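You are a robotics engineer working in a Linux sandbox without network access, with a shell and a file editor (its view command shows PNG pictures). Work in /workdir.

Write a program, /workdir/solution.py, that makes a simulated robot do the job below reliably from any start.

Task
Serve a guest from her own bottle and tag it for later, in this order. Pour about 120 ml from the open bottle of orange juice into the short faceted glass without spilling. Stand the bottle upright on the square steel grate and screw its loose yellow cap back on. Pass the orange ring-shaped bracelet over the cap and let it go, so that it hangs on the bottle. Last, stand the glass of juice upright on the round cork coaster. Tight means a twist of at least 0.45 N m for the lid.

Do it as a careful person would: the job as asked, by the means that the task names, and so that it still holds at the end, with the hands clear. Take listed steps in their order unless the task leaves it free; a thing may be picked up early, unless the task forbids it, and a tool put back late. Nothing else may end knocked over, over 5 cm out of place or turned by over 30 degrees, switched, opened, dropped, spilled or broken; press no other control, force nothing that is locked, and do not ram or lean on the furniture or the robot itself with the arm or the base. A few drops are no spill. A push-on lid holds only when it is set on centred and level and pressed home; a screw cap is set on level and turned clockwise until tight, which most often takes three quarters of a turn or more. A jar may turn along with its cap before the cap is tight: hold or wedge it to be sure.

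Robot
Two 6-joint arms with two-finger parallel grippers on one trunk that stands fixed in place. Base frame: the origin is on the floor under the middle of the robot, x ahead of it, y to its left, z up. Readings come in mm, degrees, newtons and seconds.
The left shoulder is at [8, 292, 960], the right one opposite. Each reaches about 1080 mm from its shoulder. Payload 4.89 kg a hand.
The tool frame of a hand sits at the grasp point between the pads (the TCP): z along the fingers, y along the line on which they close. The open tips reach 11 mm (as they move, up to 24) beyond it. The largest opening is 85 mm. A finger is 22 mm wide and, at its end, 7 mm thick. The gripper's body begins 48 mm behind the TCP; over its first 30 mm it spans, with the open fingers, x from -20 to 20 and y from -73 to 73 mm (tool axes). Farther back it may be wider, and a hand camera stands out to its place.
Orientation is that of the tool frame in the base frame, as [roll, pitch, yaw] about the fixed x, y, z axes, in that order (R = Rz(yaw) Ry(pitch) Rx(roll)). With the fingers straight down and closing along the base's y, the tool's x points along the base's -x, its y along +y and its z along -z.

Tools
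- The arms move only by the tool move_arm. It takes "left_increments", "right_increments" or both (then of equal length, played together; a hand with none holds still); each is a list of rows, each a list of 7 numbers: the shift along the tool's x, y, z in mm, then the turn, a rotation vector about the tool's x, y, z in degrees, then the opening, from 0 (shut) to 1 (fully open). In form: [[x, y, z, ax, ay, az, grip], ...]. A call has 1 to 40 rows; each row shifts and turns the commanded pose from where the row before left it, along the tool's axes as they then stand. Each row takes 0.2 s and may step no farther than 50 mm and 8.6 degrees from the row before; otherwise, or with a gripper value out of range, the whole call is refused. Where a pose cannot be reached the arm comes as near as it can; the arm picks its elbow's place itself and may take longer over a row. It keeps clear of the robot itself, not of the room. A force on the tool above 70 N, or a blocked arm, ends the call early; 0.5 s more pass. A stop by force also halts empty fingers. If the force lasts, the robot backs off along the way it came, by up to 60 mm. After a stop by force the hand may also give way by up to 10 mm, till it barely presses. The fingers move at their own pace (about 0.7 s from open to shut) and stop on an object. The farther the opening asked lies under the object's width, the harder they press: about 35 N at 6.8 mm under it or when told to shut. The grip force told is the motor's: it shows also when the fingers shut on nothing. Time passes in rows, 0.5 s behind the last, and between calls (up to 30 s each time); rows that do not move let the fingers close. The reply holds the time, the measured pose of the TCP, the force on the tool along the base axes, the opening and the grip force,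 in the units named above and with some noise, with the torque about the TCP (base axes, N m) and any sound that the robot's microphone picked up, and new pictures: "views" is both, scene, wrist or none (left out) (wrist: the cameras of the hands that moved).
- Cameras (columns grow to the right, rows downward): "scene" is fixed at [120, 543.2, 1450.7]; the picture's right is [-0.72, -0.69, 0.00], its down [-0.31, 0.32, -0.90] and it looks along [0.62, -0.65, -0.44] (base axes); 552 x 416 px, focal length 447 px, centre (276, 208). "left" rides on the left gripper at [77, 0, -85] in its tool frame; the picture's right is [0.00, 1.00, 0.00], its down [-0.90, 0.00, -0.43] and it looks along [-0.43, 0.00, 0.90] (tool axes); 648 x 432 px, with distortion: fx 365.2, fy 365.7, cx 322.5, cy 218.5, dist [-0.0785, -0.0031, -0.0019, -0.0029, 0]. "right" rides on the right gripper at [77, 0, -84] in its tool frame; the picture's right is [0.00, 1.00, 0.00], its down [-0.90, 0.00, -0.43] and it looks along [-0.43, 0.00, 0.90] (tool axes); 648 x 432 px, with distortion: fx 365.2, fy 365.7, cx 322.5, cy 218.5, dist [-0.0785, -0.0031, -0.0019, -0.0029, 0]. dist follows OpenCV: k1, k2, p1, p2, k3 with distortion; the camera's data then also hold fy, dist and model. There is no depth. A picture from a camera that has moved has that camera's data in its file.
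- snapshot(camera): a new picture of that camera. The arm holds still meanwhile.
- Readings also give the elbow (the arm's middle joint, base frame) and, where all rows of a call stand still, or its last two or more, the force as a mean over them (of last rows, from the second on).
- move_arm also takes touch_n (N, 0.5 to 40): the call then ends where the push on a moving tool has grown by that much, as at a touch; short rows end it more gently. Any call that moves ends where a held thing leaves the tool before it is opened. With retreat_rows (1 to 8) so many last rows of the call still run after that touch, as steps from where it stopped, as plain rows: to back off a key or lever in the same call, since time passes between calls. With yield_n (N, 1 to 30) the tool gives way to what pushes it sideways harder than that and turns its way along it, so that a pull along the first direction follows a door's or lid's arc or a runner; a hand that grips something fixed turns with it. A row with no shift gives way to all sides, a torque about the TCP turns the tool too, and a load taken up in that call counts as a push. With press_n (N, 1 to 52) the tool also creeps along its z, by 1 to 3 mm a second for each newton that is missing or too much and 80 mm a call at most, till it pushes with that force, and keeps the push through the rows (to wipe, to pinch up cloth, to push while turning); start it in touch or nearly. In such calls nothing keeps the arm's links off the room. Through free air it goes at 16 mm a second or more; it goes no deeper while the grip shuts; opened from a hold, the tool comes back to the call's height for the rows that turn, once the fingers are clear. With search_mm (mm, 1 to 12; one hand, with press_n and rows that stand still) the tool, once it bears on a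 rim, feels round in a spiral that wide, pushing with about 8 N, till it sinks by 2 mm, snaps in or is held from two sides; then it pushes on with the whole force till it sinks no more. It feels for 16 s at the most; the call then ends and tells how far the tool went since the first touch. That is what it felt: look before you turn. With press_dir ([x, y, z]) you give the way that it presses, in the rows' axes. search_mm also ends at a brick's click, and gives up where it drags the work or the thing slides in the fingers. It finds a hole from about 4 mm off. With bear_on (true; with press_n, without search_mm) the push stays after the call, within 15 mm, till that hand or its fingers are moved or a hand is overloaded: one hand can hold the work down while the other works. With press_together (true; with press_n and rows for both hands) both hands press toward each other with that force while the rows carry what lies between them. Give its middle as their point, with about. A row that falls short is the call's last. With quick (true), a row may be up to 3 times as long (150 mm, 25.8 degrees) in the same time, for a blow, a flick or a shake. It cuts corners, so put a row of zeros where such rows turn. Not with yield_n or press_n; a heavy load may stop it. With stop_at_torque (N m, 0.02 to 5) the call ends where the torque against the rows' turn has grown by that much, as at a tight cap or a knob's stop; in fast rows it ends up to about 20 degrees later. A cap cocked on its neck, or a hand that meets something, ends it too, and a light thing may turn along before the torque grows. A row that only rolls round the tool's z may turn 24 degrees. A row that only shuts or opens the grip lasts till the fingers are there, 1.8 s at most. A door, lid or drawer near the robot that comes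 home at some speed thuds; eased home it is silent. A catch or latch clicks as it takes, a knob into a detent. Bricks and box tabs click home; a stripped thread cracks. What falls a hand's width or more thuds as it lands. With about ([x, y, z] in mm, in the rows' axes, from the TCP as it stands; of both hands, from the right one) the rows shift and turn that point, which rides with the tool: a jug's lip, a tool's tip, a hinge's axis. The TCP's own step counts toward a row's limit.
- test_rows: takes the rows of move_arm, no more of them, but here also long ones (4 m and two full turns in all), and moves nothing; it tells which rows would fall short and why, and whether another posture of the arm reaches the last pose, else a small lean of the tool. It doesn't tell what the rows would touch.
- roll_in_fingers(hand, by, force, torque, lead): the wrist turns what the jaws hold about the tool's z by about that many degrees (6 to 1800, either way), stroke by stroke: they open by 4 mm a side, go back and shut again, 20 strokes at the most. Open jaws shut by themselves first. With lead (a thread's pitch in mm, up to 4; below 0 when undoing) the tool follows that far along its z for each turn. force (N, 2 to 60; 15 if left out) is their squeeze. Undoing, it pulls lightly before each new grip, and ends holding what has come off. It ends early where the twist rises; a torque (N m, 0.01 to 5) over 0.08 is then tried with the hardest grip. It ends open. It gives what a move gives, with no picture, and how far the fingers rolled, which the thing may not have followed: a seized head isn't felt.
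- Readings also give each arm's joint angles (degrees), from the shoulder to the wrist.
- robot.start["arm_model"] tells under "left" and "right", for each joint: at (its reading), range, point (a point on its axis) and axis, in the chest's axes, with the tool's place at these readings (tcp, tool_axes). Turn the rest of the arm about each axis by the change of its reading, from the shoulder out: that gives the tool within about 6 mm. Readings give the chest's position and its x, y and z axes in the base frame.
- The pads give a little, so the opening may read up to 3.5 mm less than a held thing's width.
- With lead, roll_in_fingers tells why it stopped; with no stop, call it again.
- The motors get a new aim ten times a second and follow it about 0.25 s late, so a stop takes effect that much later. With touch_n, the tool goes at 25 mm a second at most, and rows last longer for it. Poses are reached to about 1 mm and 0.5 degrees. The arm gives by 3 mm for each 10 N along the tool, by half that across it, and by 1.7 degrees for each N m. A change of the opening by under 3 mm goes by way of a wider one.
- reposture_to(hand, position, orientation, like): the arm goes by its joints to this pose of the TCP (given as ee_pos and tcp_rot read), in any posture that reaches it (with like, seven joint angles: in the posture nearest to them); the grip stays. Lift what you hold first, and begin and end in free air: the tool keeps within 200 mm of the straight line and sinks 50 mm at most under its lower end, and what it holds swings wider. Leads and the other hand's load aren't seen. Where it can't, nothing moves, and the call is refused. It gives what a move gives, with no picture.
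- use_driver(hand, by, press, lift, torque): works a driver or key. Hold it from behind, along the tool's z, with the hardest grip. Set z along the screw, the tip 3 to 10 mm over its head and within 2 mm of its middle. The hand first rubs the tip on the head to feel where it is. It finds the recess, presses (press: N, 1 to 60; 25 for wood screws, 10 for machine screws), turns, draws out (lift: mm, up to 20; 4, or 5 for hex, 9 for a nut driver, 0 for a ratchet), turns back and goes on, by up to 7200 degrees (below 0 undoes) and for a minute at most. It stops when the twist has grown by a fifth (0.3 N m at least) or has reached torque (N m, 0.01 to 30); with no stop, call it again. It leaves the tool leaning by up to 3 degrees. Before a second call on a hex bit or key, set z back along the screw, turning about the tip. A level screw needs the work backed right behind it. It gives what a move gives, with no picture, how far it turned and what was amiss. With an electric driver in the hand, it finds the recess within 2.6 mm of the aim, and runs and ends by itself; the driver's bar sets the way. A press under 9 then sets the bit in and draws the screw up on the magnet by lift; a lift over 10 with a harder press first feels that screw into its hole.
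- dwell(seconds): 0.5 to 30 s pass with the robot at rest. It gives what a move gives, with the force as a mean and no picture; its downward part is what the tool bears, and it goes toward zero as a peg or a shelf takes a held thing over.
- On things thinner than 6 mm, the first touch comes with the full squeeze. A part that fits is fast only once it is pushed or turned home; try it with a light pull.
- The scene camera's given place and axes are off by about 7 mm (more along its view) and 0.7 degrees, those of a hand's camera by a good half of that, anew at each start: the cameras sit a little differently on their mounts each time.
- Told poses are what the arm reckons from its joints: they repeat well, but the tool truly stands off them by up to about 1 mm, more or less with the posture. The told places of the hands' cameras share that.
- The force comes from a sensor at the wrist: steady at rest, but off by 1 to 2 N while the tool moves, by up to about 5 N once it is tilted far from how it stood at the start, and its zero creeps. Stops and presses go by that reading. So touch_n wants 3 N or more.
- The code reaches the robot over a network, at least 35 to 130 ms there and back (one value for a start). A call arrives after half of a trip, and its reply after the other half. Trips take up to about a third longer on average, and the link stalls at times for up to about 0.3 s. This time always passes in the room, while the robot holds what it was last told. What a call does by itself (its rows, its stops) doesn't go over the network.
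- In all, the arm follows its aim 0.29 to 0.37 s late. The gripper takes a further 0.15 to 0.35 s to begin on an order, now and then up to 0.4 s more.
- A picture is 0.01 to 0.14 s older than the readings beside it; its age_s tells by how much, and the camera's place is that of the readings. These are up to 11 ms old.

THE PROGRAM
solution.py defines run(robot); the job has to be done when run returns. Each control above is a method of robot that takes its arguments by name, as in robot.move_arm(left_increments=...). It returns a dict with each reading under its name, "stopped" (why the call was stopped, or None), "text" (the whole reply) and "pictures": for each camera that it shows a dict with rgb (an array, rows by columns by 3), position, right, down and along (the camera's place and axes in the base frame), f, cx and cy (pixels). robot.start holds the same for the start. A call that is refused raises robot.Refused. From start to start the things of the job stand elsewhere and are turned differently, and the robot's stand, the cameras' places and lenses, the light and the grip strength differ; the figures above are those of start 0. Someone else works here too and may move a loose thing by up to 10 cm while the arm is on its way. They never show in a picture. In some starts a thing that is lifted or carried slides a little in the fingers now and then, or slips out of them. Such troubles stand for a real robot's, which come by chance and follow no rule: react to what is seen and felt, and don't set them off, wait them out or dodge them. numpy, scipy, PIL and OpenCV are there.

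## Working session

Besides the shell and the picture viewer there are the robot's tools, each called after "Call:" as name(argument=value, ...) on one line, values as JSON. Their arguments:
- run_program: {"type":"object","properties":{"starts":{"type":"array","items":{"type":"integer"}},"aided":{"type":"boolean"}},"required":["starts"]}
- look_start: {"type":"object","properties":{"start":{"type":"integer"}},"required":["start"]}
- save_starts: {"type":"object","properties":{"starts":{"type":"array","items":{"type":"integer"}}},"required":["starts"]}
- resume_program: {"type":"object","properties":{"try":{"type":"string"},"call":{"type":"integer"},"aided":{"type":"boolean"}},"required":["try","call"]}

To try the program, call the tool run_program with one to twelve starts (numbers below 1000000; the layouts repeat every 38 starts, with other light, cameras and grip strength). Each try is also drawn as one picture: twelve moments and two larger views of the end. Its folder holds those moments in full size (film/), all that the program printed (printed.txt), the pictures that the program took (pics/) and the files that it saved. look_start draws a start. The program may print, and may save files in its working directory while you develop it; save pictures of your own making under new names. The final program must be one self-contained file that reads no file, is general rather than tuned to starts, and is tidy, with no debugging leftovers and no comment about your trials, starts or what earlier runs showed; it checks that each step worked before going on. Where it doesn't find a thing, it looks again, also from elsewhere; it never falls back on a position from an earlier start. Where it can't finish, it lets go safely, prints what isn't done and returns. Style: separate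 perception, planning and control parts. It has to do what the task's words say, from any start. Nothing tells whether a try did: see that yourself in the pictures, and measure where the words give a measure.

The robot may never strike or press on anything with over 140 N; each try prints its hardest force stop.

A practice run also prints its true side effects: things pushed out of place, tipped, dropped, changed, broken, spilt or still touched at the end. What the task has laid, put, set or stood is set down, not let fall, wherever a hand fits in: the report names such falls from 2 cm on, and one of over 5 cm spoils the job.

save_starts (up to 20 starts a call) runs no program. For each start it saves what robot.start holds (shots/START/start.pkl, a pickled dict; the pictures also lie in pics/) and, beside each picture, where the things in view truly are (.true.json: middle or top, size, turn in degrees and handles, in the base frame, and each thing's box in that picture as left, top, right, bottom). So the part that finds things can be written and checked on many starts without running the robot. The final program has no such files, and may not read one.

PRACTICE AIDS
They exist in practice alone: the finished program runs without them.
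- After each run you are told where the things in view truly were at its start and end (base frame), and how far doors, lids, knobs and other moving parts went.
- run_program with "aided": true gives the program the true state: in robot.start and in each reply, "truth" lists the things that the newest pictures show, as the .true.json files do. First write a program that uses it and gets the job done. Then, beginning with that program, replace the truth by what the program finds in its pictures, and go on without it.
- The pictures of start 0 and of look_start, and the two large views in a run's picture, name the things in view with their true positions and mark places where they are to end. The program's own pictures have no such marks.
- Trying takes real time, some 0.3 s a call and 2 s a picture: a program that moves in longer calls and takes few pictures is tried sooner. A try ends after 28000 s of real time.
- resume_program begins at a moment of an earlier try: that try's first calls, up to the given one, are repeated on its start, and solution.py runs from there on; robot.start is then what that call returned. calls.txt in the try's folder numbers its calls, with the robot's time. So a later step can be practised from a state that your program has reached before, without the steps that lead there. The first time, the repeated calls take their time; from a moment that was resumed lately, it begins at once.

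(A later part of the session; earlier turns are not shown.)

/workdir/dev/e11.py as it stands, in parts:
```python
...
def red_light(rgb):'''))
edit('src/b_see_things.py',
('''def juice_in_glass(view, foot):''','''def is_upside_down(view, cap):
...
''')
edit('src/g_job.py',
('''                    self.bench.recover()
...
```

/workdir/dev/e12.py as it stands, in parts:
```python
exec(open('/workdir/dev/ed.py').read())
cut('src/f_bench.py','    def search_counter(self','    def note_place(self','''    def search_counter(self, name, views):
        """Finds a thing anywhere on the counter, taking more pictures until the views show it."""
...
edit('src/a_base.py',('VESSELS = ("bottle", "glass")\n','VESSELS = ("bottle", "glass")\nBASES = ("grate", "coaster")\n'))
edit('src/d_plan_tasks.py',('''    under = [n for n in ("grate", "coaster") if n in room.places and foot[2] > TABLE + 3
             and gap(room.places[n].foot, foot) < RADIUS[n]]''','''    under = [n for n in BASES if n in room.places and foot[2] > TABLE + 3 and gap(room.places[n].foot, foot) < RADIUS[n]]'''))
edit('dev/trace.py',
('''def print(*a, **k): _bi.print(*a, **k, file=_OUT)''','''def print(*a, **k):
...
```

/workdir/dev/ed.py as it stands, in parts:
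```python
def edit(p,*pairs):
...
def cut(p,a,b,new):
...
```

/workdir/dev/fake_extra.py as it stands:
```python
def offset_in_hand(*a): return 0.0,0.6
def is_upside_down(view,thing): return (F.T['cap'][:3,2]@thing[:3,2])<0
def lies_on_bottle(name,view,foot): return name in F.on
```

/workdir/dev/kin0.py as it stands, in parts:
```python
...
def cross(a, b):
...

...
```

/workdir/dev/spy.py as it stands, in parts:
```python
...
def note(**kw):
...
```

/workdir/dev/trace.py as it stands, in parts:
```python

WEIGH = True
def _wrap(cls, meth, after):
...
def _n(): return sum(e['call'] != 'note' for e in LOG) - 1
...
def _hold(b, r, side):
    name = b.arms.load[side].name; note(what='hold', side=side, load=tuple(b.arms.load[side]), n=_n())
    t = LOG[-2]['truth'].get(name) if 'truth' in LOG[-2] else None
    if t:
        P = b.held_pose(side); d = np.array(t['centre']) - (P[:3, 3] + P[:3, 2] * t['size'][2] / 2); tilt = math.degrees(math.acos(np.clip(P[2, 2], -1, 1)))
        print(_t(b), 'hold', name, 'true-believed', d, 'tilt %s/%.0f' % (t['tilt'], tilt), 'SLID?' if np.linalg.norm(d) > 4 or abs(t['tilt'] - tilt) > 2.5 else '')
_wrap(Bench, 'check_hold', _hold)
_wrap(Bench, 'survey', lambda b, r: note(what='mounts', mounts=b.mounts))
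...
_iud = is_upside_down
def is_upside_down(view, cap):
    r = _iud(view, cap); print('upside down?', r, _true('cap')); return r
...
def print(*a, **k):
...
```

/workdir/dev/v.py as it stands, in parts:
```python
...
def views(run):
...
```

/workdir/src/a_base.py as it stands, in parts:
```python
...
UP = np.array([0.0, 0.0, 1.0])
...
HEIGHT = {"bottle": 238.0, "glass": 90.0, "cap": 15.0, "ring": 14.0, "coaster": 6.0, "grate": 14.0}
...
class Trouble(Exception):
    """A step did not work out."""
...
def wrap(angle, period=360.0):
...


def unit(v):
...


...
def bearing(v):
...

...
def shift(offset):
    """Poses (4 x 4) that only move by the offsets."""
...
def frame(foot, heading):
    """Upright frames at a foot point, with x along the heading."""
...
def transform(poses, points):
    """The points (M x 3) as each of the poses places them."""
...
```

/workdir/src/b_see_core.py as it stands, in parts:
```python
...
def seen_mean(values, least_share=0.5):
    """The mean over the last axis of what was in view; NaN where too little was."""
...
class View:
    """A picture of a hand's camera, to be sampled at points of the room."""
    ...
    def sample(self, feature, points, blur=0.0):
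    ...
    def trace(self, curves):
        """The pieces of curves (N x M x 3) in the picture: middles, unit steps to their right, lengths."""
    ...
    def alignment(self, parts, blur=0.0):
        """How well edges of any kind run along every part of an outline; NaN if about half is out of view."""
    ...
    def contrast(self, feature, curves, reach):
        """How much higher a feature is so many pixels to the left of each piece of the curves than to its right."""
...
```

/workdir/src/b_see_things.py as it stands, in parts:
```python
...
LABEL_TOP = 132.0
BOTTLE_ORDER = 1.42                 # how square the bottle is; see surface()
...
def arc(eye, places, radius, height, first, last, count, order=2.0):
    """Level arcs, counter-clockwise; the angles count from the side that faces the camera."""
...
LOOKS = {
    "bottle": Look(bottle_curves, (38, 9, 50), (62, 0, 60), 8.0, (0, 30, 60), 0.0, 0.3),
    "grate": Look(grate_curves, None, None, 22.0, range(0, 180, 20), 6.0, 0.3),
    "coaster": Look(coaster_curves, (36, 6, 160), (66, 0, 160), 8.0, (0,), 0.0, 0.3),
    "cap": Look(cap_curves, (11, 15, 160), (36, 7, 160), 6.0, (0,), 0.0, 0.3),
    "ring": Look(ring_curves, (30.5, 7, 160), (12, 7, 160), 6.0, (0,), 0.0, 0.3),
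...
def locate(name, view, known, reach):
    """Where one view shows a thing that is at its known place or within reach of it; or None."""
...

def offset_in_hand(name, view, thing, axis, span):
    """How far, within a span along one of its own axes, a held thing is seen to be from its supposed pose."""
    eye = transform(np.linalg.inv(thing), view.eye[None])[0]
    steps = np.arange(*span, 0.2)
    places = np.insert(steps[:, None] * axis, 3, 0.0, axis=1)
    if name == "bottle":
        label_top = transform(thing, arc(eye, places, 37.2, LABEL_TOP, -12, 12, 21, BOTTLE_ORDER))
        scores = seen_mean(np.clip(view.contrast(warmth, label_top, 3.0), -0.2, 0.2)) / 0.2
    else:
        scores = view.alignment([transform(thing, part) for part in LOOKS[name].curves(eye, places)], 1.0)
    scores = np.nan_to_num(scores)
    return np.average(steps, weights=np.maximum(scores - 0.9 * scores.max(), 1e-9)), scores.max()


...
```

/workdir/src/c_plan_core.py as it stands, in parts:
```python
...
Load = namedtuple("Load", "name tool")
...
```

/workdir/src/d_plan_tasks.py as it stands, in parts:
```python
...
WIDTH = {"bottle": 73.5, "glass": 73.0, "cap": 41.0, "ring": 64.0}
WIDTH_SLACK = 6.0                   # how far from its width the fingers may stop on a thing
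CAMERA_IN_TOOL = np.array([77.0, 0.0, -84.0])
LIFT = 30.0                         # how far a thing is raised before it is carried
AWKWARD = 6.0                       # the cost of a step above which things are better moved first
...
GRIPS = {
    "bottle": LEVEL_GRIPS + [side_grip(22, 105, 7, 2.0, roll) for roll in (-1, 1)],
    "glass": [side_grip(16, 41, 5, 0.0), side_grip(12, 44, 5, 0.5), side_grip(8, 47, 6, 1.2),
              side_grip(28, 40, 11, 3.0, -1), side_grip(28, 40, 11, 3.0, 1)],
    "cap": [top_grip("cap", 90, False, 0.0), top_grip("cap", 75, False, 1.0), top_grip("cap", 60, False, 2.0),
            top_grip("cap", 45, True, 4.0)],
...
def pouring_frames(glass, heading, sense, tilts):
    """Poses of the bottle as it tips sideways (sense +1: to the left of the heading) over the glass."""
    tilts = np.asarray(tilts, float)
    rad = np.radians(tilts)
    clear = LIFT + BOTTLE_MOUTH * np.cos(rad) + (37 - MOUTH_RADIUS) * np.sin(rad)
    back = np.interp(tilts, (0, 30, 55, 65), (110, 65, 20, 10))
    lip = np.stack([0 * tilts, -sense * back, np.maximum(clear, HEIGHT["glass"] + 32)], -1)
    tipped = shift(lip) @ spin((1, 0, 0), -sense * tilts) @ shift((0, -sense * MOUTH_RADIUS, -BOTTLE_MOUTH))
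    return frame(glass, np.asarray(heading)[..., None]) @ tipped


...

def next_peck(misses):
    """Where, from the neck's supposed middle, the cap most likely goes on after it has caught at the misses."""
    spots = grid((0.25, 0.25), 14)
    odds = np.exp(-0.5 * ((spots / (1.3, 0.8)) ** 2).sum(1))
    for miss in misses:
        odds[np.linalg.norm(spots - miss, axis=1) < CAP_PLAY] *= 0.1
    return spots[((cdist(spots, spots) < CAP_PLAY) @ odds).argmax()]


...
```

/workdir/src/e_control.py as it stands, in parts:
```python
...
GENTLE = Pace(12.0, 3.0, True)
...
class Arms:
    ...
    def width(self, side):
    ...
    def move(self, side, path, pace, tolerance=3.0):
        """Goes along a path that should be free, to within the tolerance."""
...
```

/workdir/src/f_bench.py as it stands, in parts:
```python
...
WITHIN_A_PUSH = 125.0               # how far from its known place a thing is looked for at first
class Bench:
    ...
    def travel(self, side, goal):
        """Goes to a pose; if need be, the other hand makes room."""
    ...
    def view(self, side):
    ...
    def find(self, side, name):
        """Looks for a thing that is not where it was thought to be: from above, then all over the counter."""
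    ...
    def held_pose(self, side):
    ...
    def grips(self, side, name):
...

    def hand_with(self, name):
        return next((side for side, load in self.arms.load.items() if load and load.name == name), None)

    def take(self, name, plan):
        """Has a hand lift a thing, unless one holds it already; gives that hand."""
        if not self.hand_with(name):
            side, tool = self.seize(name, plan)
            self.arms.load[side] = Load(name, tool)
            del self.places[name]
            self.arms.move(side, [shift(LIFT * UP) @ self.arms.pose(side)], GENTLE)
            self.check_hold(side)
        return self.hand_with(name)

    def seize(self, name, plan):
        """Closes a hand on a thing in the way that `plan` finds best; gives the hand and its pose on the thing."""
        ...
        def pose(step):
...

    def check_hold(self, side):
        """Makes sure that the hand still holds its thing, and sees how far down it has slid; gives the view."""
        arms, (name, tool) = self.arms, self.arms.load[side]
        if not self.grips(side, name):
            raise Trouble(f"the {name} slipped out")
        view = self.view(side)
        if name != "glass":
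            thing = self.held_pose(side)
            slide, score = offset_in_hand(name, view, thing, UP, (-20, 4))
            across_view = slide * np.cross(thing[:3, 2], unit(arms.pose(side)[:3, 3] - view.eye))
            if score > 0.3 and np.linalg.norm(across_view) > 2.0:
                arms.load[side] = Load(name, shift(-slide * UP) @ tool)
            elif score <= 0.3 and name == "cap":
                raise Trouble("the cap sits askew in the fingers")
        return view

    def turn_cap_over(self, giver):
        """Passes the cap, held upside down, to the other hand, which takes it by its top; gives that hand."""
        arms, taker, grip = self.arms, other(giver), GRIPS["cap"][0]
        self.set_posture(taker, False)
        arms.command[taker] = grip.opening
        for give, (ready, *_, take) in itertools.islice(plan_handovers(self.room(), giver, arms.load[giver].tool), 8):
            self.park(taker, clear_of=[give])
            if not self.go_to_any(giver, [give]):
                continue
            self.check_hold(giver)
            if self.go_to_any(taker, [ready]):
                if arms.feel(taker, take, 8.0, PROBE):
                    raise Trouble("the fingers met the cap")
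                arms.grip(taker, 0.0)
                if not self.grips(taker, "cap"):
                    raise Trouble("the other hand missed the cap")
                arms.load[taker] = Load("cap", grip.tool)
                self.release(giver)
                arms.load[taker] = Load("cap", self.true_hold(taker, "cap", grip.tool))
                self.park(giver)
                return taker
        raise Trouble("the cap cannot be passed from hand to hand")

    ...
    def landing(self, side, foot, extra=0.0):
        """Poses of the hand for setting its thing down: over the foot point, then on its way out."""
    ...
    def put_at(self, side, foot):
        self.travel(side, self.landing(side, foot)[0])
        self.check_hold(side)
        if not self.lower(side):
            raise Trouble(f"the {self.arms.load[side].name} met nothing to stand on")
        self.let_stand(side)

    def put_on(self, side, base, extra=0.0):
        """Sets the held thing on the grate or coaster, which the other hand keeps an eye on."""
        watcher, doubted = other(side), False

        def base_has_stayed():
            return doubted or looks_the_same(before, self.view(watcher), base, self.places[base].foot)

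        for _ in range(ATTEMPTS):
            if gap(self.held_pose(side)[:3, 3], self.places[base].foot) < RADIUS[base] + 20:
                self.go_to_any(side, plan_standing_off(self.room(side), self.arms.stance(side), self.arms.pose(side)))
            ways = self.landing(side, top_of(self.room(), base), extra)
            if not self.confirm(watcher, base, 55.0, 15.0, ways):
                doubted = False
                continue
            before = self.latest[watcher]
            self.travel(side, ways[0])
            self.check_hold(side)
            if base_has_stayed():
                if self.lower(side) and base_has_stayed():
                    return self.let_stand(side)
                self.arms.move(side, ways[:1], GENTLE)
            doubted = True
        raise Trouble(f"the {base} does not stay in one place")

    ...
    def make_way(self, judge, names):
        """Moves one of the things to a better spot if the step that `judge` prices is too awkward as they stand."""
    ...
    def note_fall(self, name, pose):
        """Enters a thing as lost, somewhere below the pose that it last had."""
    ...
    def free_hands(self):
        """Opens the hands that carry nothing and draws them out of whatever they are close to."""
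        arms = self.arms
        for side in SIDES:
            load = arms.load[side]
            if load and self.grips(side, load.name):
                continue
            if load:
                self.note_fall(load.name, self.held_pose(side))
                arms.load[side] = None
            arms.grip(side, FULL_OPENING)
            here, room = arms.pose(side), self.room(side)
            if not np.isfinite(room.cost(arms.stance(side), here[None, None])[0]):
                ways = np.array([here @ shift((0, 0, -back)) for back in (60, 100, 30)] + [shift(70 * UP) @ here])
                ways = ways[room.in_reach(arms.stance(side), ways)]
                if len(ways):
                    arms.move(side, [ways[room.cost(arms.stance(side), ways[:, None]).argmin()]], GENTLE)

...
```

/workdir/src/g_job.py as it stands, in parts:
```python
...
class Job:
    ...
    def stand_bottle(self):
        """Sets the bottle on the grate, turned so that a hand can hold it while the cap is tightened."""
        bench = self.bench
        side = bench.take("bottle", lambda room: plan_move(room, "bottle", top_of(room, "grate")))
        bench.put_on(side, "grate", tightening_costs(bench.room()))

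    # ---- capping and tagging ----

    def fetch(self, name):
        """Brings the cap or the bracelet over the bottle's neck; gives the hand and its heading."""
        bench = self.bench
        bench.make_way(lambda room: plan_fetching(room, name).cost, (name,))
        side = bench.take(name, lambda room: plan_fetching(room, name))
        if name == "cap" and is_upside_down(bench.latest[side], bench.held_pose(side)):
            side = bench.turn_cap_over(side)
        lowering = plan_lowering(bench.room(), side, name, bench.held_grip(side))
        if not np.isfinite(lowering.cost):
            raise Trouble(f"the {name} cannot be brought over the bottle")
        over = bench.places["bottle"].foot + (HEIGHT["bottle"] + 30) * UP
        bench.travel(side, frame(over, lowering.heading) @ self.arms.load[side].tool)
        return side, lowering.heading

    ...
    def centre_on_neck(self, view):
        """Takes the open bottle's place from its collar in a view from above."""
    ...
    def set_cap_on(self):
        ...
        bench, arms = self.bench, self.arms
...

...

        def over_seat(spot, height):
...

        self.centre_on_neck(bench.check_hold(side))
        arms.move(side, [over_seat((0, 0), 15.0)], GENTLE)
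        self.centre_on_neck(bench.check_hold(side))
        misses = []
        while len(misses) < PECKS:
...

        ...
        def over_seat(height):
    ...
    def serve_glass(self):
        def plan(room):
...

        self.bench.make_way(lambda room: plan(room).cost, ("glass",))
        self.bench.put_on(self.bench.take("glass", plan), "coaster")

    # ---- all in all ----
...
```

View /workdir/dev/m.png

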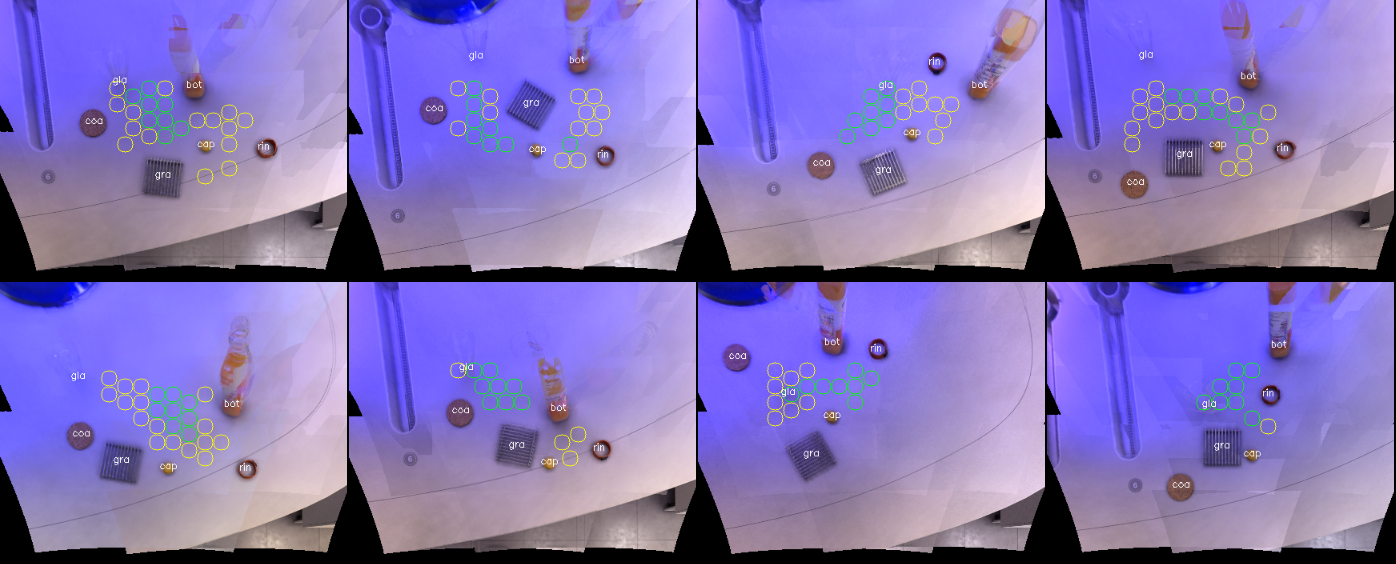

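```bash
cd /workdir; cat > dev/e13.py <<'EOF'
exec(open('/workdir/dev/ed.py').read())
cut('src/b_see_things.py','def offset_in_hand(','def is_upside_down(','''def trial_places(view, thing, offsets):
    """The camera in a held thing's own frame, and the thing's places there if it is off by each of the offsets."""
    return transform(np.linalg.inv(thing), view.eye[None])[0], np.insert(offsets, 3, 0.0, axis=1)


def offset_in_hand(name, view, thing, axis, span):
    """How far, within a span along one of its own axes, a held thing is seen to be from its supposed pose."""
    steps = np.arange(*span, 0.2)
    eye, places = trial_places(view, thing, steps[:, None] * axis)
    if name == "bottle":
        label_top = transform(thing, arc(eye, places, 37.2, LABEL_TOP, -12, 12, 21, BOTTLE_ORDER))
        scores = seen_mean(np.clip(view.contrast(redness, label_top, 3.0), -0.1, 0.1)) / 0.1
    else:
        scores = view.alignment([transform(thing, part) for part in LOOKS[name].curves(eye, places)], 1.0)
    scores = np.nan_to_num(scores)
    return np.average(steps, weights=np.maximum(scores - 0.9 * scores.max(), 1e-9)), scores.max()


def label_slide(view, bottle):
    """How far down the held bottle's white label begins, and whether it is in the picture at all."""
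    slides = np.arange(8.0, -40.0, -0.5)
    eye, places = trial_places(view, bottle, slides[:, None] * UP)
    rows = transform(bottle, arc(eye, places, 37.2, LABEL_TOP, -10, 10, 21, BOTTLE_ORDER))
    colour = view.sample(redness, rows, 1.5)
    seen = np.isfinite(colour).mean(1) > 0.3
    if seen.sum() < 8:
        return 0.0, False
    slides, colour = slides[seen], np.nanquantile(colour[seen], 0.8, axis=1)
    ahead = np.array([colour[i:i + 8].max() for i in range(len(colour) - 2)])
    white = ahead.min()
    if white > 0.12 or colour[:ahead.argmin() + 1].max() < white + 0.07:
        return slides[-1], False
    return slides[np.argmax(ahead < white + 0.05)], True


def slide_in_hand(name, view, thing):
    """How far a held thing is seen to have slid along its upright, and whether it still sits well enough."""
    slide, sits_well = 0.0, True
    if name == "bottle":
        slide, sits_well = label_slide(view, thing)
    elif name != "glass":
        slide, score = offset_in_hand(name, view, thing, UP, (-12, 4))
        slide, sits_well = slide * (score > 0.3), score > 0.3 or name == "ring"
    across_view = slide * np.cross(thing[:3, 2], unit(view.tool[:3, 3] - view.eye))
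    return slide if np.linalg.norm(across_view) > 2.0 else 0.0, sits_well


''')
cut('src/f_bench.py','    def check_hold(self, side):','    def turn_cap_over(','''    def follow_slide(self, side):
        """Looks how far down a hand's thing has slid in the fingers; tells whether it still sits well."""
        name, tool = self.arms.load[side]
        if not self.holds(side):
            raise Trouble(f"the {name} slipped out")
        slide, sits_well = slide_in_hand(name, self.view(side), self.held_pose(side))
        self.arms.load[side] = Load(name, shift(-slide * UP) @ tool)
        return sits_well

    def check_hold(self, side):
        """Makes sure that a hand's thing sits well enough to work with; gives the view."""
        if not self.follow_slide(side):
            raise Trouble(f"the {self.arms.load[side].name} sits badly in the fingers")
        return self.latest[side]

''')
edit('src/f_bench.py',
('''    def hand_with(self, name):''','''    def holds(self, side):
        load = self.arms.load[side]
        return load is not None and self.arms.width(side) > WIDTH[load.name] - WIDTH_SLACK

    def hand_with(self, name):'''),
('''            self.arms.load[side] = Load(name, tool)
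            del self.places[name]
            self.arms.move(side, [shift(LIFT * UP) @ self.arms.pose(side)], GENTLE)
            self.check_hold(side)
''','''            self.arms.load[side] = Load(name, tool)
            height = self.places.pop(name).foot[2] + LIFT
            for _ in range(2):
                if (missing := height - self.held_pose(side)[2, 3]) > 8:
                    self.arms.move(side, [shift(missing * UP) @ self.arms.pose(side)], GENTLE)
                    self.check_hold(side)
'''),
('''        self.travel(side, self.landing(side, foot)[0])
        self.check_hold(side)
''','''        self.travel(side, self.landing(side, foot)[0])
        self.follow_slide(side)
'''),
('''            self.travel(side, ways[0])
            self.check_hold(side)
''','''            self.travel(side, ways[0])
            self.follow_slide(side)
'''),
('''            load = arms.load[side]
            if load and self.grips(side, load.name):
                continue
            if load:
                self.note_fall(load.name, self.held_pose(side))
''','''            if self.holds(side):
                continue
            if arms.load[side]:
                self.note_fall(arms.load[side].name, self.held_pose(side))
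'''))
edit('src/d_plan_tasks.py',('(110, 65, 20, 10)','(110, 65, 18, 6)'),('LIFT = 30.0 ','LIFT = 34.0 '))
edit('src/g_job.py',
('''        self.centre_on_neck(bench.check_hold(side))
        arms.move(side, [over_seat((0, 0), 15.0)], GENTLE)
        self.centre_on_neck(bench.check_hold(side))
''','''        for height in (40.0, 15.0):
            arms.move(side, [over_seat(peeking_spot(arms.load[side].tool), height)], GENTLE)
            self.centre_on_neck(bench.check_hold(side))
'''),
('''        self.bench.make_way(lambda room: plan(room).cost, ("glass",))
        self.bench.put_on(self.bench.take("glass", plan), "coaster")
''','''        bench = self.bench
        bench.make_way(lambda room: plan(room).cost, ("glass",))
        side = bench.take("glass", plan)
        bench.put_on(side, "coaster")
        if coaster := locate("coaster", bench.latest[side], bench.places["coaster"], WITHIN_A_PUSH):
            bench.places["coaster"] = coaster
        else:
            bench.find(side, "coaster")
'''),
('''        over = bench.places["bottle"].foot + (HEIGHT["bottle"] + 30) * UP
''','''        over = bench.places["bottle"].foot + (HEIGHT["bottle"] + 27) * UP
'''))
edit('src/d_plan_tasks.py',
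('''def next_peck(misses):''','''def peeking_spot(tool):
    """Where to hold the cap, from the neck's middle, for the hand's camera to see the collar past it."""
    return min(0.0, -72.0 - transform(tool, CAMERA_IN_TOOL[None])[0, 0]), 0.0


def next_peck(misses):'''))
edit('dev/trace.py',("_wrap(Bench, 'check_hold', _hold)","_wrap(Bench, 'follow_slide', _hold)"),
("'SLID?' if np","'' if r else 'BADLY', 'SLID?' if np"),
("    note(what='hold', side=side, load=tuple(b.arms.load[side]), n=_n())","    note(what='hold', side=side, load=tuple(b.arms.load[side]), n=_n())") if 0 else ("WEIGH = True","WEIGH = False"))
EOF
python dev/e13.py; echo "def slide_in_hand(*a): return 0.0,True" >> dev/fake_extra.py
cat > dev/t48.py <<'EOF'
exec(open('/workdir/dev/v.py').read())
last=None
for a,n,d,P,true in pickle.load(open('/workdir/dev/holds.pkl','rb')):
    v=View.__new__(View); v.__dict__.update(d); v.rgb=v.rgb.astype(np.float32)
    if a!=last: print('\n',a,'depth',np.round(offset_in_hand('bottle',v,P,np.eye(3)[0],(-10,10)),2),end=' '); last=a
    r=label_slide(v,P); print('%.0f/%.0f%s'%(r[0],true,'' if r[1] else '!'),end=' ')
EOF
python dev/t48.py; python - <<'EOF'
exec(open('/workdir/dev/p.py').read())
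import os
print()
for g in GRIPS['cap']: print(peeking_spot(g.tool))
for d in sorted(glob.glob('/workdir/runs/015_*')):
  run=os.path.basename(d); L=load(run); out=[]
  for v in views(run):
    if 'true_hold:bottle' in v.e['tags']:
        t=v.e['known']['bottle']; c=np.array(t['centre'][:2]+[t['foot_top_z'][0]]); h=bearing(v.tool[:3,2]); P=frame(c,h)
        out.append(np.round(offset_in_hand('bottle',v,P,np.eye(3)[0],(-10,10)),2)); out.append(round(wrap(t['yaw']-h,90)))
  print(run,out)
EOF
```

```text
 start1 depth [-1.64  0.59] -2/0 -2/-0 -2/-0 
 start20 depth [-1.18  0.99] -2/0 -2/1 -2/0 -14/-7 
 start3 depth [-0.37  0.71] -2/0 -1/0 -2/0 -2/1 
 start8 depth [-8.49  1.  ] -8/0 -8/-0 -8/-1 -8/-0 
 start38 depth [0.26 0.63] 0/1 -0/1 -0/0 -0/1 -0/1 0/1 0/1 0/1 0/1 1/0 1/1 -0/1 
 start39 depth [-1.87  0.62] -4/1 -4/0 -6/-0 -6/-1 -6/0 -6/-0 -6/-0 -6/-0 -10/-3 
 start43 depth [0.12 1.  ] -0/0 -0/1 -9/-6 -10/-7 -10/-6 -9/-7 -8/-7 -8/-7 -8/-6 -10/-6 
 start45 depth [-1.42  0.63] -3/0 -3/0 -3/0 -3/-0 -3/0 -2/1 -2/-0 -2/0 -2/-0 -2/-0 -3/0 
 start51 depth [-0.4   0.96] -2/0 -2/0 -2/0 -2/0 -2/-0 -2/0 -2/0 -2/0 -2/0 -1/0 
 start52 depth [2.12 0.33] -29/-23 -28/-23 -29/-22 -32/-28! -32/-27! -32/-28! -32/-28! -32/-28! -32/-28! -32/-29! 
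 start57 depth [0.26 1.  ] -0/1 -0/2 -0/1 -0/1 -0/1 -0/1 -0/1 -0/1 -0/1 -0/2 -0/1 
 start72 depth [0.67 0.79] -0/1 -0/1 -0/0 -0/0 -0/1 -0/0 -0/1 -0/1 -0/1 -0/1 -0/1 
(0.0, 0.0)
(0.0, 0.0)
(0.0, 0.0)
(np.float64(-59.13708535721777), 0.0)
015_start38 [array([-1.8 ,  0.62]), 10, array([-1.69,  0.66]), 10]
015_start39 [array([1.44, 0.64]), 8]
015_start43 [array([0.47, 1.  ]), -1, array([0.63, 1.  ]), -4]
015_start45 [array([2.57, 0.63]), -7, array([1.36, 0.78]), -6]
015_start51 [array([1.07, 0.89]), -4, array([0.63, 0.59]), -5]
015_start52 [array([0.97, 0.67]), 6, array([-0.11,  0.78]), 4]
015_start57 [array([1.54, 0.91]), -3, array([-0.29,  1.  ]), -2]
015_start72 [array([0.43, 0.82]), 5, array([0.31, 0.8 ]), 6]
```

```bash
cd /workdir; ls; wc -l src/*.py; ls dev | head -100; ls runs | tail -20
```

```text
dev
pics
runs
shots
solution.py
src
start0
   129 src/a_base.py
   231 src/b_see_core.py
   306 src/b_see_things.py
   262 src/c_plan_core.py
   404 src/d_plan_tasks.py
   139 src/e_control.py
   444 src/f_bench.py
   304 src/g_job.py
  2219 total
build.py
cal.pkl
cam0.py
ctl0.py
e1.py
e10.py
e11.py
e12.py
e13.py
e2.py
e3.py
e4.py
e5.py
e6.py
e7.py
e8.py
e9.py
ed.py
f0.txt
f1.txt
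fake.py
fake_extra.py
holds.pkl
kin0.py
layouts.pkl
m.png
mkresume.py
mont.py
p.py
r0.png
s0.png
s1.png
s2.png
s3.png
sheet.py
spy.py
src_bak_a
t1.py
t10.py
t11.py
t12.py
t13.py
t14.py
t15.py
t16.py
t2.py
t20.py
t21.py
t22.py
t23.py
t24.py
t25.py
t26.py
t27.py
t28.py
t29.py
t3.py
t30.py
t31.py
t32.py
t33.py
t34.py
t4.py
t40.py
t41.py
t42.py
t43.py
t44.py
t45.py
t46.py
t47.py
t48.py
t49.py
t5.py
t50.py
t6.py
t7.py
t8.py
t9.py
trace.py
u.py
v.py
x_flip.py
x_survey.py
z.png
012_start1
012_start20
012_start3
012_start8
013_start12
013_start22
013_start31
013_start4
014_start15
014_start27
014_start33
014_start4
015_start38
015_start39
015_start43
015_start45
015_start51
015_start52
015_start57
015_start72
```

```bash
cd /workdir; cat src/a_base.py src/b_see_core.py
```

```text
"""Serve a guest from her own bottle and tag it for later.

The robot pours the juice, stands the bottle on the grate, screws its cap on, hangs the bracelet
on it and stands the glass on the coaster.  The file has five parts: shapes and geometry,
perception, planning, control, and the job itself.  Units are mm, degrees, N and ml.
"""
import copy
import itertools
import math
from collections import namedtuple

import cv2
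import numpy as np
from scipy.spatial import ConvexHull
from scipy.spatial.distance import cdist
from scipy.spatial.transform import Rotation

# ======================================================================================
# Shapes and geometry
# ======================================================================================

SIDES = ("left", "right")
UP = np.array([0.0, 0.0, 1.0])
TABLE = 900.0                       # height of the counter
FULL_OPENING = 85.0

# The size of each thing: its height, and the radius that its foot print fits in.
HEIGHT = {"bottle": 238.0, "glass": 90.0, "cap": 15.0, "ring": 14.0, "coaster": 6.0, "grate": 14.0}
RADIUS = {"bottle": 42.0, "glass": 42.0, "cap": 20.5, "ring": 35.0, "coaster": 50.0, "grate": 92.0}
VESSELS = ("bottle", "glass")
BASES = ("grate", "coaster")
GRATE_SIDE = 136.0
BOTTLE_MOUTH = 232.0                # height of the open bottle
MOUTH_RADIUS = 16.0
SEAT = {"cap": 225.0, "ring": 181.0}  # how high over the bottle's foot each comes to lie when it is laid on

# Where a thing stands: the middle of its foot, and how it is turned.
Place = namedtuple("Place", "foot yaw")


class Trouble(Exception):
    """A step did not work out."""


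def other(side):
    return SIDES[1 - SIDES.index(side)]


def wrap(angle, period=360.0):
    return (angle + period / 2) % period - period / 2


def unit(v):
    v = np.asarray(v, float)
    return v / np.maximum(np.linalg.norm(v, axis=-1, keepdims=True), 1e-9)


def dot(a, b):
    return (a * b).sum(-1)


def gap(a, b):
    """Distance of two points on the floor plan."""
    return math.hypot(a[0] - b[0], a[1] - b[1])


def bearing(v):
    return np.degrees(np.arctan2(v[..., 1], v[..., 0]))


def direction(heading):
    h = np.radians(heading)
    return np.stack([np.cos(h), np.sin(h), np.zeros_like(h)], -1)


def shift(offset):
    """Poses (4 x 4) that only move by the offsets."""
    offset = np.asarray(offset, float)
    poses = np.tile(np.eye(4), offset.shape[:-1] + (1, 1))
    poses[..., :3, 3] = offset
    return poses


def spin(axis, degrees):
    """Poses that only turn about an axis through the origin."""
    vector = np.asarray(degrees, float)[..., None] * unit(axis)
    poses = shift(np.zeros_like(vector))
    turns = Rotation.from_rotvec(vector.reshape(-1, 3), degrees=True).as_matrix()
    poses[..., :3, :3] = turns.reshape(vector.shape + (3,))
    return poses


def frame(foot, heading):
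    """Upright frames at a foot point, with x along the heading."""
    return shift(foot) @ spin(UP, heading)


def transform(poses, points):
    """The points (M x 3) as each of the poses places them."""
    return points @ np.swapaxes(poses[..., :3, :3], -1, -2) + poses[..., None, :3, 3]


def turn_between(a, b):
    """Rotation vector from pose a to pose b, in the axes of a."""
    return Rotation.from_matrix(a[:3, :3].T @ b[:3, :3]).as_rotvec(degrees=True)


def tool_pose(dip, camera_up, ahead=0.0, up=0.0):
    """The tool in an upright frame: the fingers point along x, `dip` below level, and close level."""
    z = np.array([math.cos(math.radians(dip)), 0.0, -math.sin(math.radians(dip))])
    y = np.array([0.0, -1.0 if camera_up else 1.0, 0.0])
    pose = shift([ahead, 0.0, up])
    pose[:3, :3] = np.column_stack([np.cross(y, z), y, z])
    return pose


def between(a, b, fractions, twist=0.0):
    """Poses on the straight way from a to b; `twist` adds a roll about the tool's z."""
    fractions = np.asarray(fractions, float)
    turns = Rotation.from_rotvec(fractions[:, None] * turn_between(a, b), degrees=True).as_matrix()
    poses = shift(a[:3, 3] + fractions[:, None] * (b[:3, 3] - a[:3, 3]))
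    poses[:, :3, :3] = a[:3, :3] @ turns
    return poses @ spin(UP, twist * fractions)


def tip_reach(opening):
    """How far the finger tips stand out beyond the TCP."""
    return math.sqrt(57.0 ** 2 - (opening / 2 - 5.5) ** 2) - 32.8

# ======================================================================================
# Perception
# ======================================================================================

EDGE_FLOOR = 20.0                   # the squared strength, in units of the grain, at which an edge half counts


def smooth(image, sigma):
    return cv2.GaussianBlur(image, (0, 0), sigma)


def seen_mean(values, least_share=0.5):
    """The mean over the last axis of what was in view; NaN where too little was."""
    seen = np.isfinite(values)
    count = seen.sum(-1)
    mean = np.where(seen, values, 0).sum(-1) / np.maximum(count, 1)
    return np.where(count >= max(1, least_share * values.shape[-1]), mean, np.nan)


def lookup(image, u, v):
    """The image's values at columns u and rows v; NaN outside it."""
    maps = [np.resize(np.asarray(m, np.float32), (u.size // 1024 + 1, 1024)) for m in (u, v)]
    values = cv2.remap(image, *maps, cv2.INTER_LINEAR, borderMode=cv2.BORDER_CONSTANT, borderValue=(np.nan,) * 4)
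    return values.reshape(-1, *image.shape[2:])[:u.size].reshape(u.shape + image.shape[2:])


def grid(steps, reach):
    """All offsets of up to `reach` steps each way along each axis."""
    return np.array(list(itertools.product(range(-reach, reach + 1), repeat=len(steps)))) * steps


def climb(score, start, steps, scales, reach=3):
    """Maximises score(parameters, scale) on ever finer grids; gives the best parameters and score."""
    best, value = np.asarray(start, float), np.nan
    for scale in scales:
        for _ in range(3):
            offsets = grid(np.asarray(steps, float) * scale, reach)
            values = np.nan_to_num(score(best + offsets, scale), nan=-np.inf)
            if not np.isfinite(values.max()):
                return best, -np.inf
            i = values.argmax()
            best, value = best + offsets[i], values[i]
            if np.all(np.abs(offsets[i]) <= np.abs(offsets).max(0) * 0.99):
                break
    return best, value


def hull_pixels(view, points):
    return cv2.convexHull(np.column_stack(view.project(points)).round().astype(np.int32))


def finger_blocks(opening):
    """Corners, in the tool frame, of blocks that enclose the fingers."""
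    tip, half = tip_reach(opening), opening / 2
    parts = [(11, (0, 8), (0, -38)), (12, (7, 15), (-8, -40)), (20, (-8, 36), (-40, -62))]
    return [np.array([(a, sign * (half + y), tip + z) for a in (-x, x) for y in ys for z in zs])
            for sign in (-1, 1) for x, ys, zs in parts]


def told_mount(picture, tool):
    """The told pose of a hand's camera in the frame of its tool."""
    camera = shift(picture["position"])
    axes = np.column_stack([picture["right"], picture["down"], picture["along"]])
    camera[:3, :3] = Rotation.from_matrix(axes).as_matrix()
    return np.linalg.inv(tool) @ camera


class View:
    """A picture of a hand's camera, to be sampled at points of the room."""

    def __init__(self, picture, tool, opening, mount):
        self.rgb = np.asarray(picture["rgb"], np.float32)
        self.tool, self.opening = tool, opening
        self.focal = float(picture["f"]), float(picture.get("fy", picture["f"]))
        self.centre = float(picture["cx"]), float(picture["cy"])
        self.distortion = [float(k) for k in picture.get("dist", np.zeros(5))]
        self.features, self.layers, self.hidden = {}, {}, np.zeros(self.rgb.shape[:2], np.uint8)
        self.mounted(mount)

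    def mounted(self, mount):
        """Places the camera on the tool, and hides the hand's own fingers."""
        self.camera = self.tool @ mount
        self.eye = self.camera[:3, 3]
        return self.hide(transform(self.tool, block) for block in finger_blocks(self.opening))

    def hide(self, solids):
        """Leaves out what the solids, each given by points on its outside, cover in the picture."""
        mask = np.zeros_like(self.hidden)
        for points in solids:
            if ((points - self.eye) @ self.camera[:3, 2]).min() > 1:
                cv2.fillConvexPoly(mask, hull_pixels(self, points), 1)
        self.hidden, self.layers = self.hidden | cv2.dilate(mask, np.ones((7, 7), np.uint8)), {}
        return self

    def without(self, solids):
        return copy.copy(self).hide(solids)

    def pixels(self, local):
        """Columns and rows of points given in the camera's frame."""
        local = np.asarray(local, np.float32)
        depth = np.maximum(local[..., 2], 1.0)
        x, y = np.clip(local[..., 0] / depth, -3, 3), np.clip(local[..., 1] / depth, -3, 3)
        k1, k2, p1, p2, k3 = self.distortion
        r2 = np.minimum(x * x + y * y, 2.0)
        gain = 1 + r2 * (k1 + r2 * (k2 + r2 * k3))
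        u = (x * gain + 2 * p1 * x * y + p2 * (r2 + 2 * x * x)) * self.focal[0] + self.centre[0]
        v = (y * gain + 2 * p2 * x * y + p1 * (r2 + 2 * y * y)) * self.focal[1] + self.centre[1]
        return np.where(local[..., 2] > 1, u, -10), v

    def project(self, points):
        return self.pixels((points - self.eye) @ self.camera[:3, :3])

    def shows(self, points, border=0):
        u, v = self.project(points)
        return (u > border) & (u < self.rgb.shape[1] - border) & (v > border) & (v < self.rgb.shape[0] - border)

    def pixel_size(self, points):
        return np.linalg.norm(points - self.eye, axis=-1) / self.focal[0]

    def layer(self, feature, blur=0.0):
        """A feature of the picture, blurred by so many pixels; NaN where it is hidden."""
        if feature not in self.features:
            self.features[feature] = feature(self.rgb).astype(np.float32)
        if (feature, blur) not in self.layers:
            image = self.features[feature].copy()
            image[self.hidden > 0] = 0
            if blur:
                weight = smooth(1 - self.hidden.astype(np.float32), blur)
                image = (smooth(image, blur).T / np.maximum(weight, 0.01).T).T.copy()
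            image[self.hidden > 0] = np.nan
            self.layers[feature, blur] = image
        return self.layers[feature, blur]

    def sample(self, feature, points, blur=0.0):
        return lookup(self.layer(feature, blur), *self.project(points))

    def trace(self, curves):
        """The pieces of curves (N x M x 3) in the picture: middles, unit steps to their right, lengths."""
        u, v = self.project(curves)
        du, dv = np.diff(u), np.diff(v)
        length = np.maximum(np.hypot(du, dv), 1e-3)
        return u[:, 1:] - du / 2, v[:, 1:] - dv / 2, -dv / length, du / length, length

    def alignment(self, parts, blur=0.0):
        """How well edges of any kind run along every part of an outline; NaN if about half is out of view."""
        seen = whole = logarithm = 0.0
        for curves in parts:
            u, v, du, dv, length = self.trace(curves)
            edges = lookup(self.layer(edge_field, blur), u, v)
            along = edges[..., 0] * (du * du - dv * dv) + edges[..., 1] * 2 * du * dv
            visible = dot(np.isfinite(along), length)
            mean = dot(np.nan_to_num(along / (0.7 + np.abs(along))), length) / np.maximum(visible, 1e-3)
            logarithm += visible * np.log(np.maximum(mean, 0) + 0.04)
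            seen, whole = seen + visible, whole + length.sum(1)
        score = (np.exp(logarithm / np.maximum(seen, 1e-3)) - 0.04) * np.sqrt(seen / whole)
        return np.where(seen > 0.5 * whole, score, np.nan)

    def contrast(self, feature, curves, reach):
        """How much higher a feature is so many pixels to the left of each piece of the curves than to its right."""
        u, v, du, dv, _ = self.trace(curves)
        left, right = (lookup(self.layer(feature), u + way * du, v + way * dv) for way in (-reach, reach))
        return left - right


def pad_edges():
    """Points on the outline of the open finger pads in the tool frame, and their outward normals."""
    tip, half = 10.8, FULL_OPENING / 2
    edges = [((11, half + 1.5, tip), (11, half + 6.5, tip), (0.5, 0, 1), 8),
             ((9, half, tip), (-7, half, tip), (0, -1, 0), 8),
             ((-11, half, tip - 5), (-11, half, tip - 30), (0, -1, 0), 10)]
    points = np.vstack([np.linspace(a, b, count) for a, b, _, count in edges])
    normals = np.vstack([np.tile(unit(normal), (count, 1)) for _, _, normal, count in edges])
    return np.vstack([points, points * [1, -1, 1]]), np.vstack([normals, normals * [1, -1, 1]])


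def mount_from_pads(views, told):
    """How a camera really sits on its tool, from where it sees the open finger pads."""
    grey = smooth(np.median([view.rgb.mean(2) for view in views], axis=0).astype(np.float32), 0.7)
    points, normals = pad_edges()

    def mounts(errors):
        return told @ shift(errors[..., :3]) @ spin(UP, errors[..., 3])

    def score(errors, scale):
        seen = np.linalg.inv(mounts(errors))
        dark, light = (lookup(grey, *views[0].pixels(transform(seen, points + way * max(scale, 0.3) * normals)))
                       for way in (-1, 1))
        return seen_mean((light - dark) / (light + dark + 10 if scale > 0.5 else 100))

    coarse = np.insert(grid((1.5, 1.5, 2.0), 7), 3, 0.0, axis=1)
    start = coarse[np.nanargmax(score(coarse, 1.5))]
    return mounts(climb(score, start, (1, 1, 1.5, 0.7), (0.6, 0.25, 0.1, 0.04), 2)[0])


# ---- what is looked for in a picture ----

def warmth(rgb):
    """High on orange, yellow and cork, low on the counter under any light."""
    red, _, blue = cv2.split(smooth(rgb, 0.7))
    return (red - blue) / (red + blue + 20)


def redness(rgb):
    """Higher on the bracelet than on the juice, and on the juice than on the cap."""
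    red, green, _ = cv2.split(smooth(rgb, 0.7))
    return (red - green) / (red + green + 20)


def red_light(rgb):
    return np.log(smooth(rgb[..., 0], 0.7) + 10)


def fine_detail(rgb):
    grey = np.log(rgb.mean(2) + 10)
    return smooth(grey, 1.0) - smooth(grey, 4.0)


def edge_field(rgb):
    """Edges of colour, faint ones as well as strong ones, as vectors at twice their normal's angle."""
    image = np.log(smooth(rgb, 1.0) + 12)
    dx, dy = cv2.Sobel(image, -1, 1, 0), cv2.Sobel(image, -1, 0, 1)
    grain = dx[::3, ::3][(rgb[::3, ::3].min(2) > 25) & (rgb[::3, ::3].max(2) < 250)]
    whiten = np.eye(3)
    for _ in range(3):
        size = np.linalg.norm(grain @ whiten, axis=1)
        quiet = grain[size <= np.quantile(size, 0.7)]
        spread, axes = np.linalg.eigh(quiet.T @ quiet / len(quiet) + 1e-5 * np.eye(3))
        whiten = (axes / np.sqrt(spread)).astype(np.float32)
    dx, dy = dx @ whiten, dy @ whiten
    xx, yy, xy = dot(dx, dx), dot(dy, dy), dot(dx, dy)
    return np.dstack([xx - yy, 2 * xy]) / (smooth(xx + yy, 3.0) + EDGE_FLOOR)[..., None]
```

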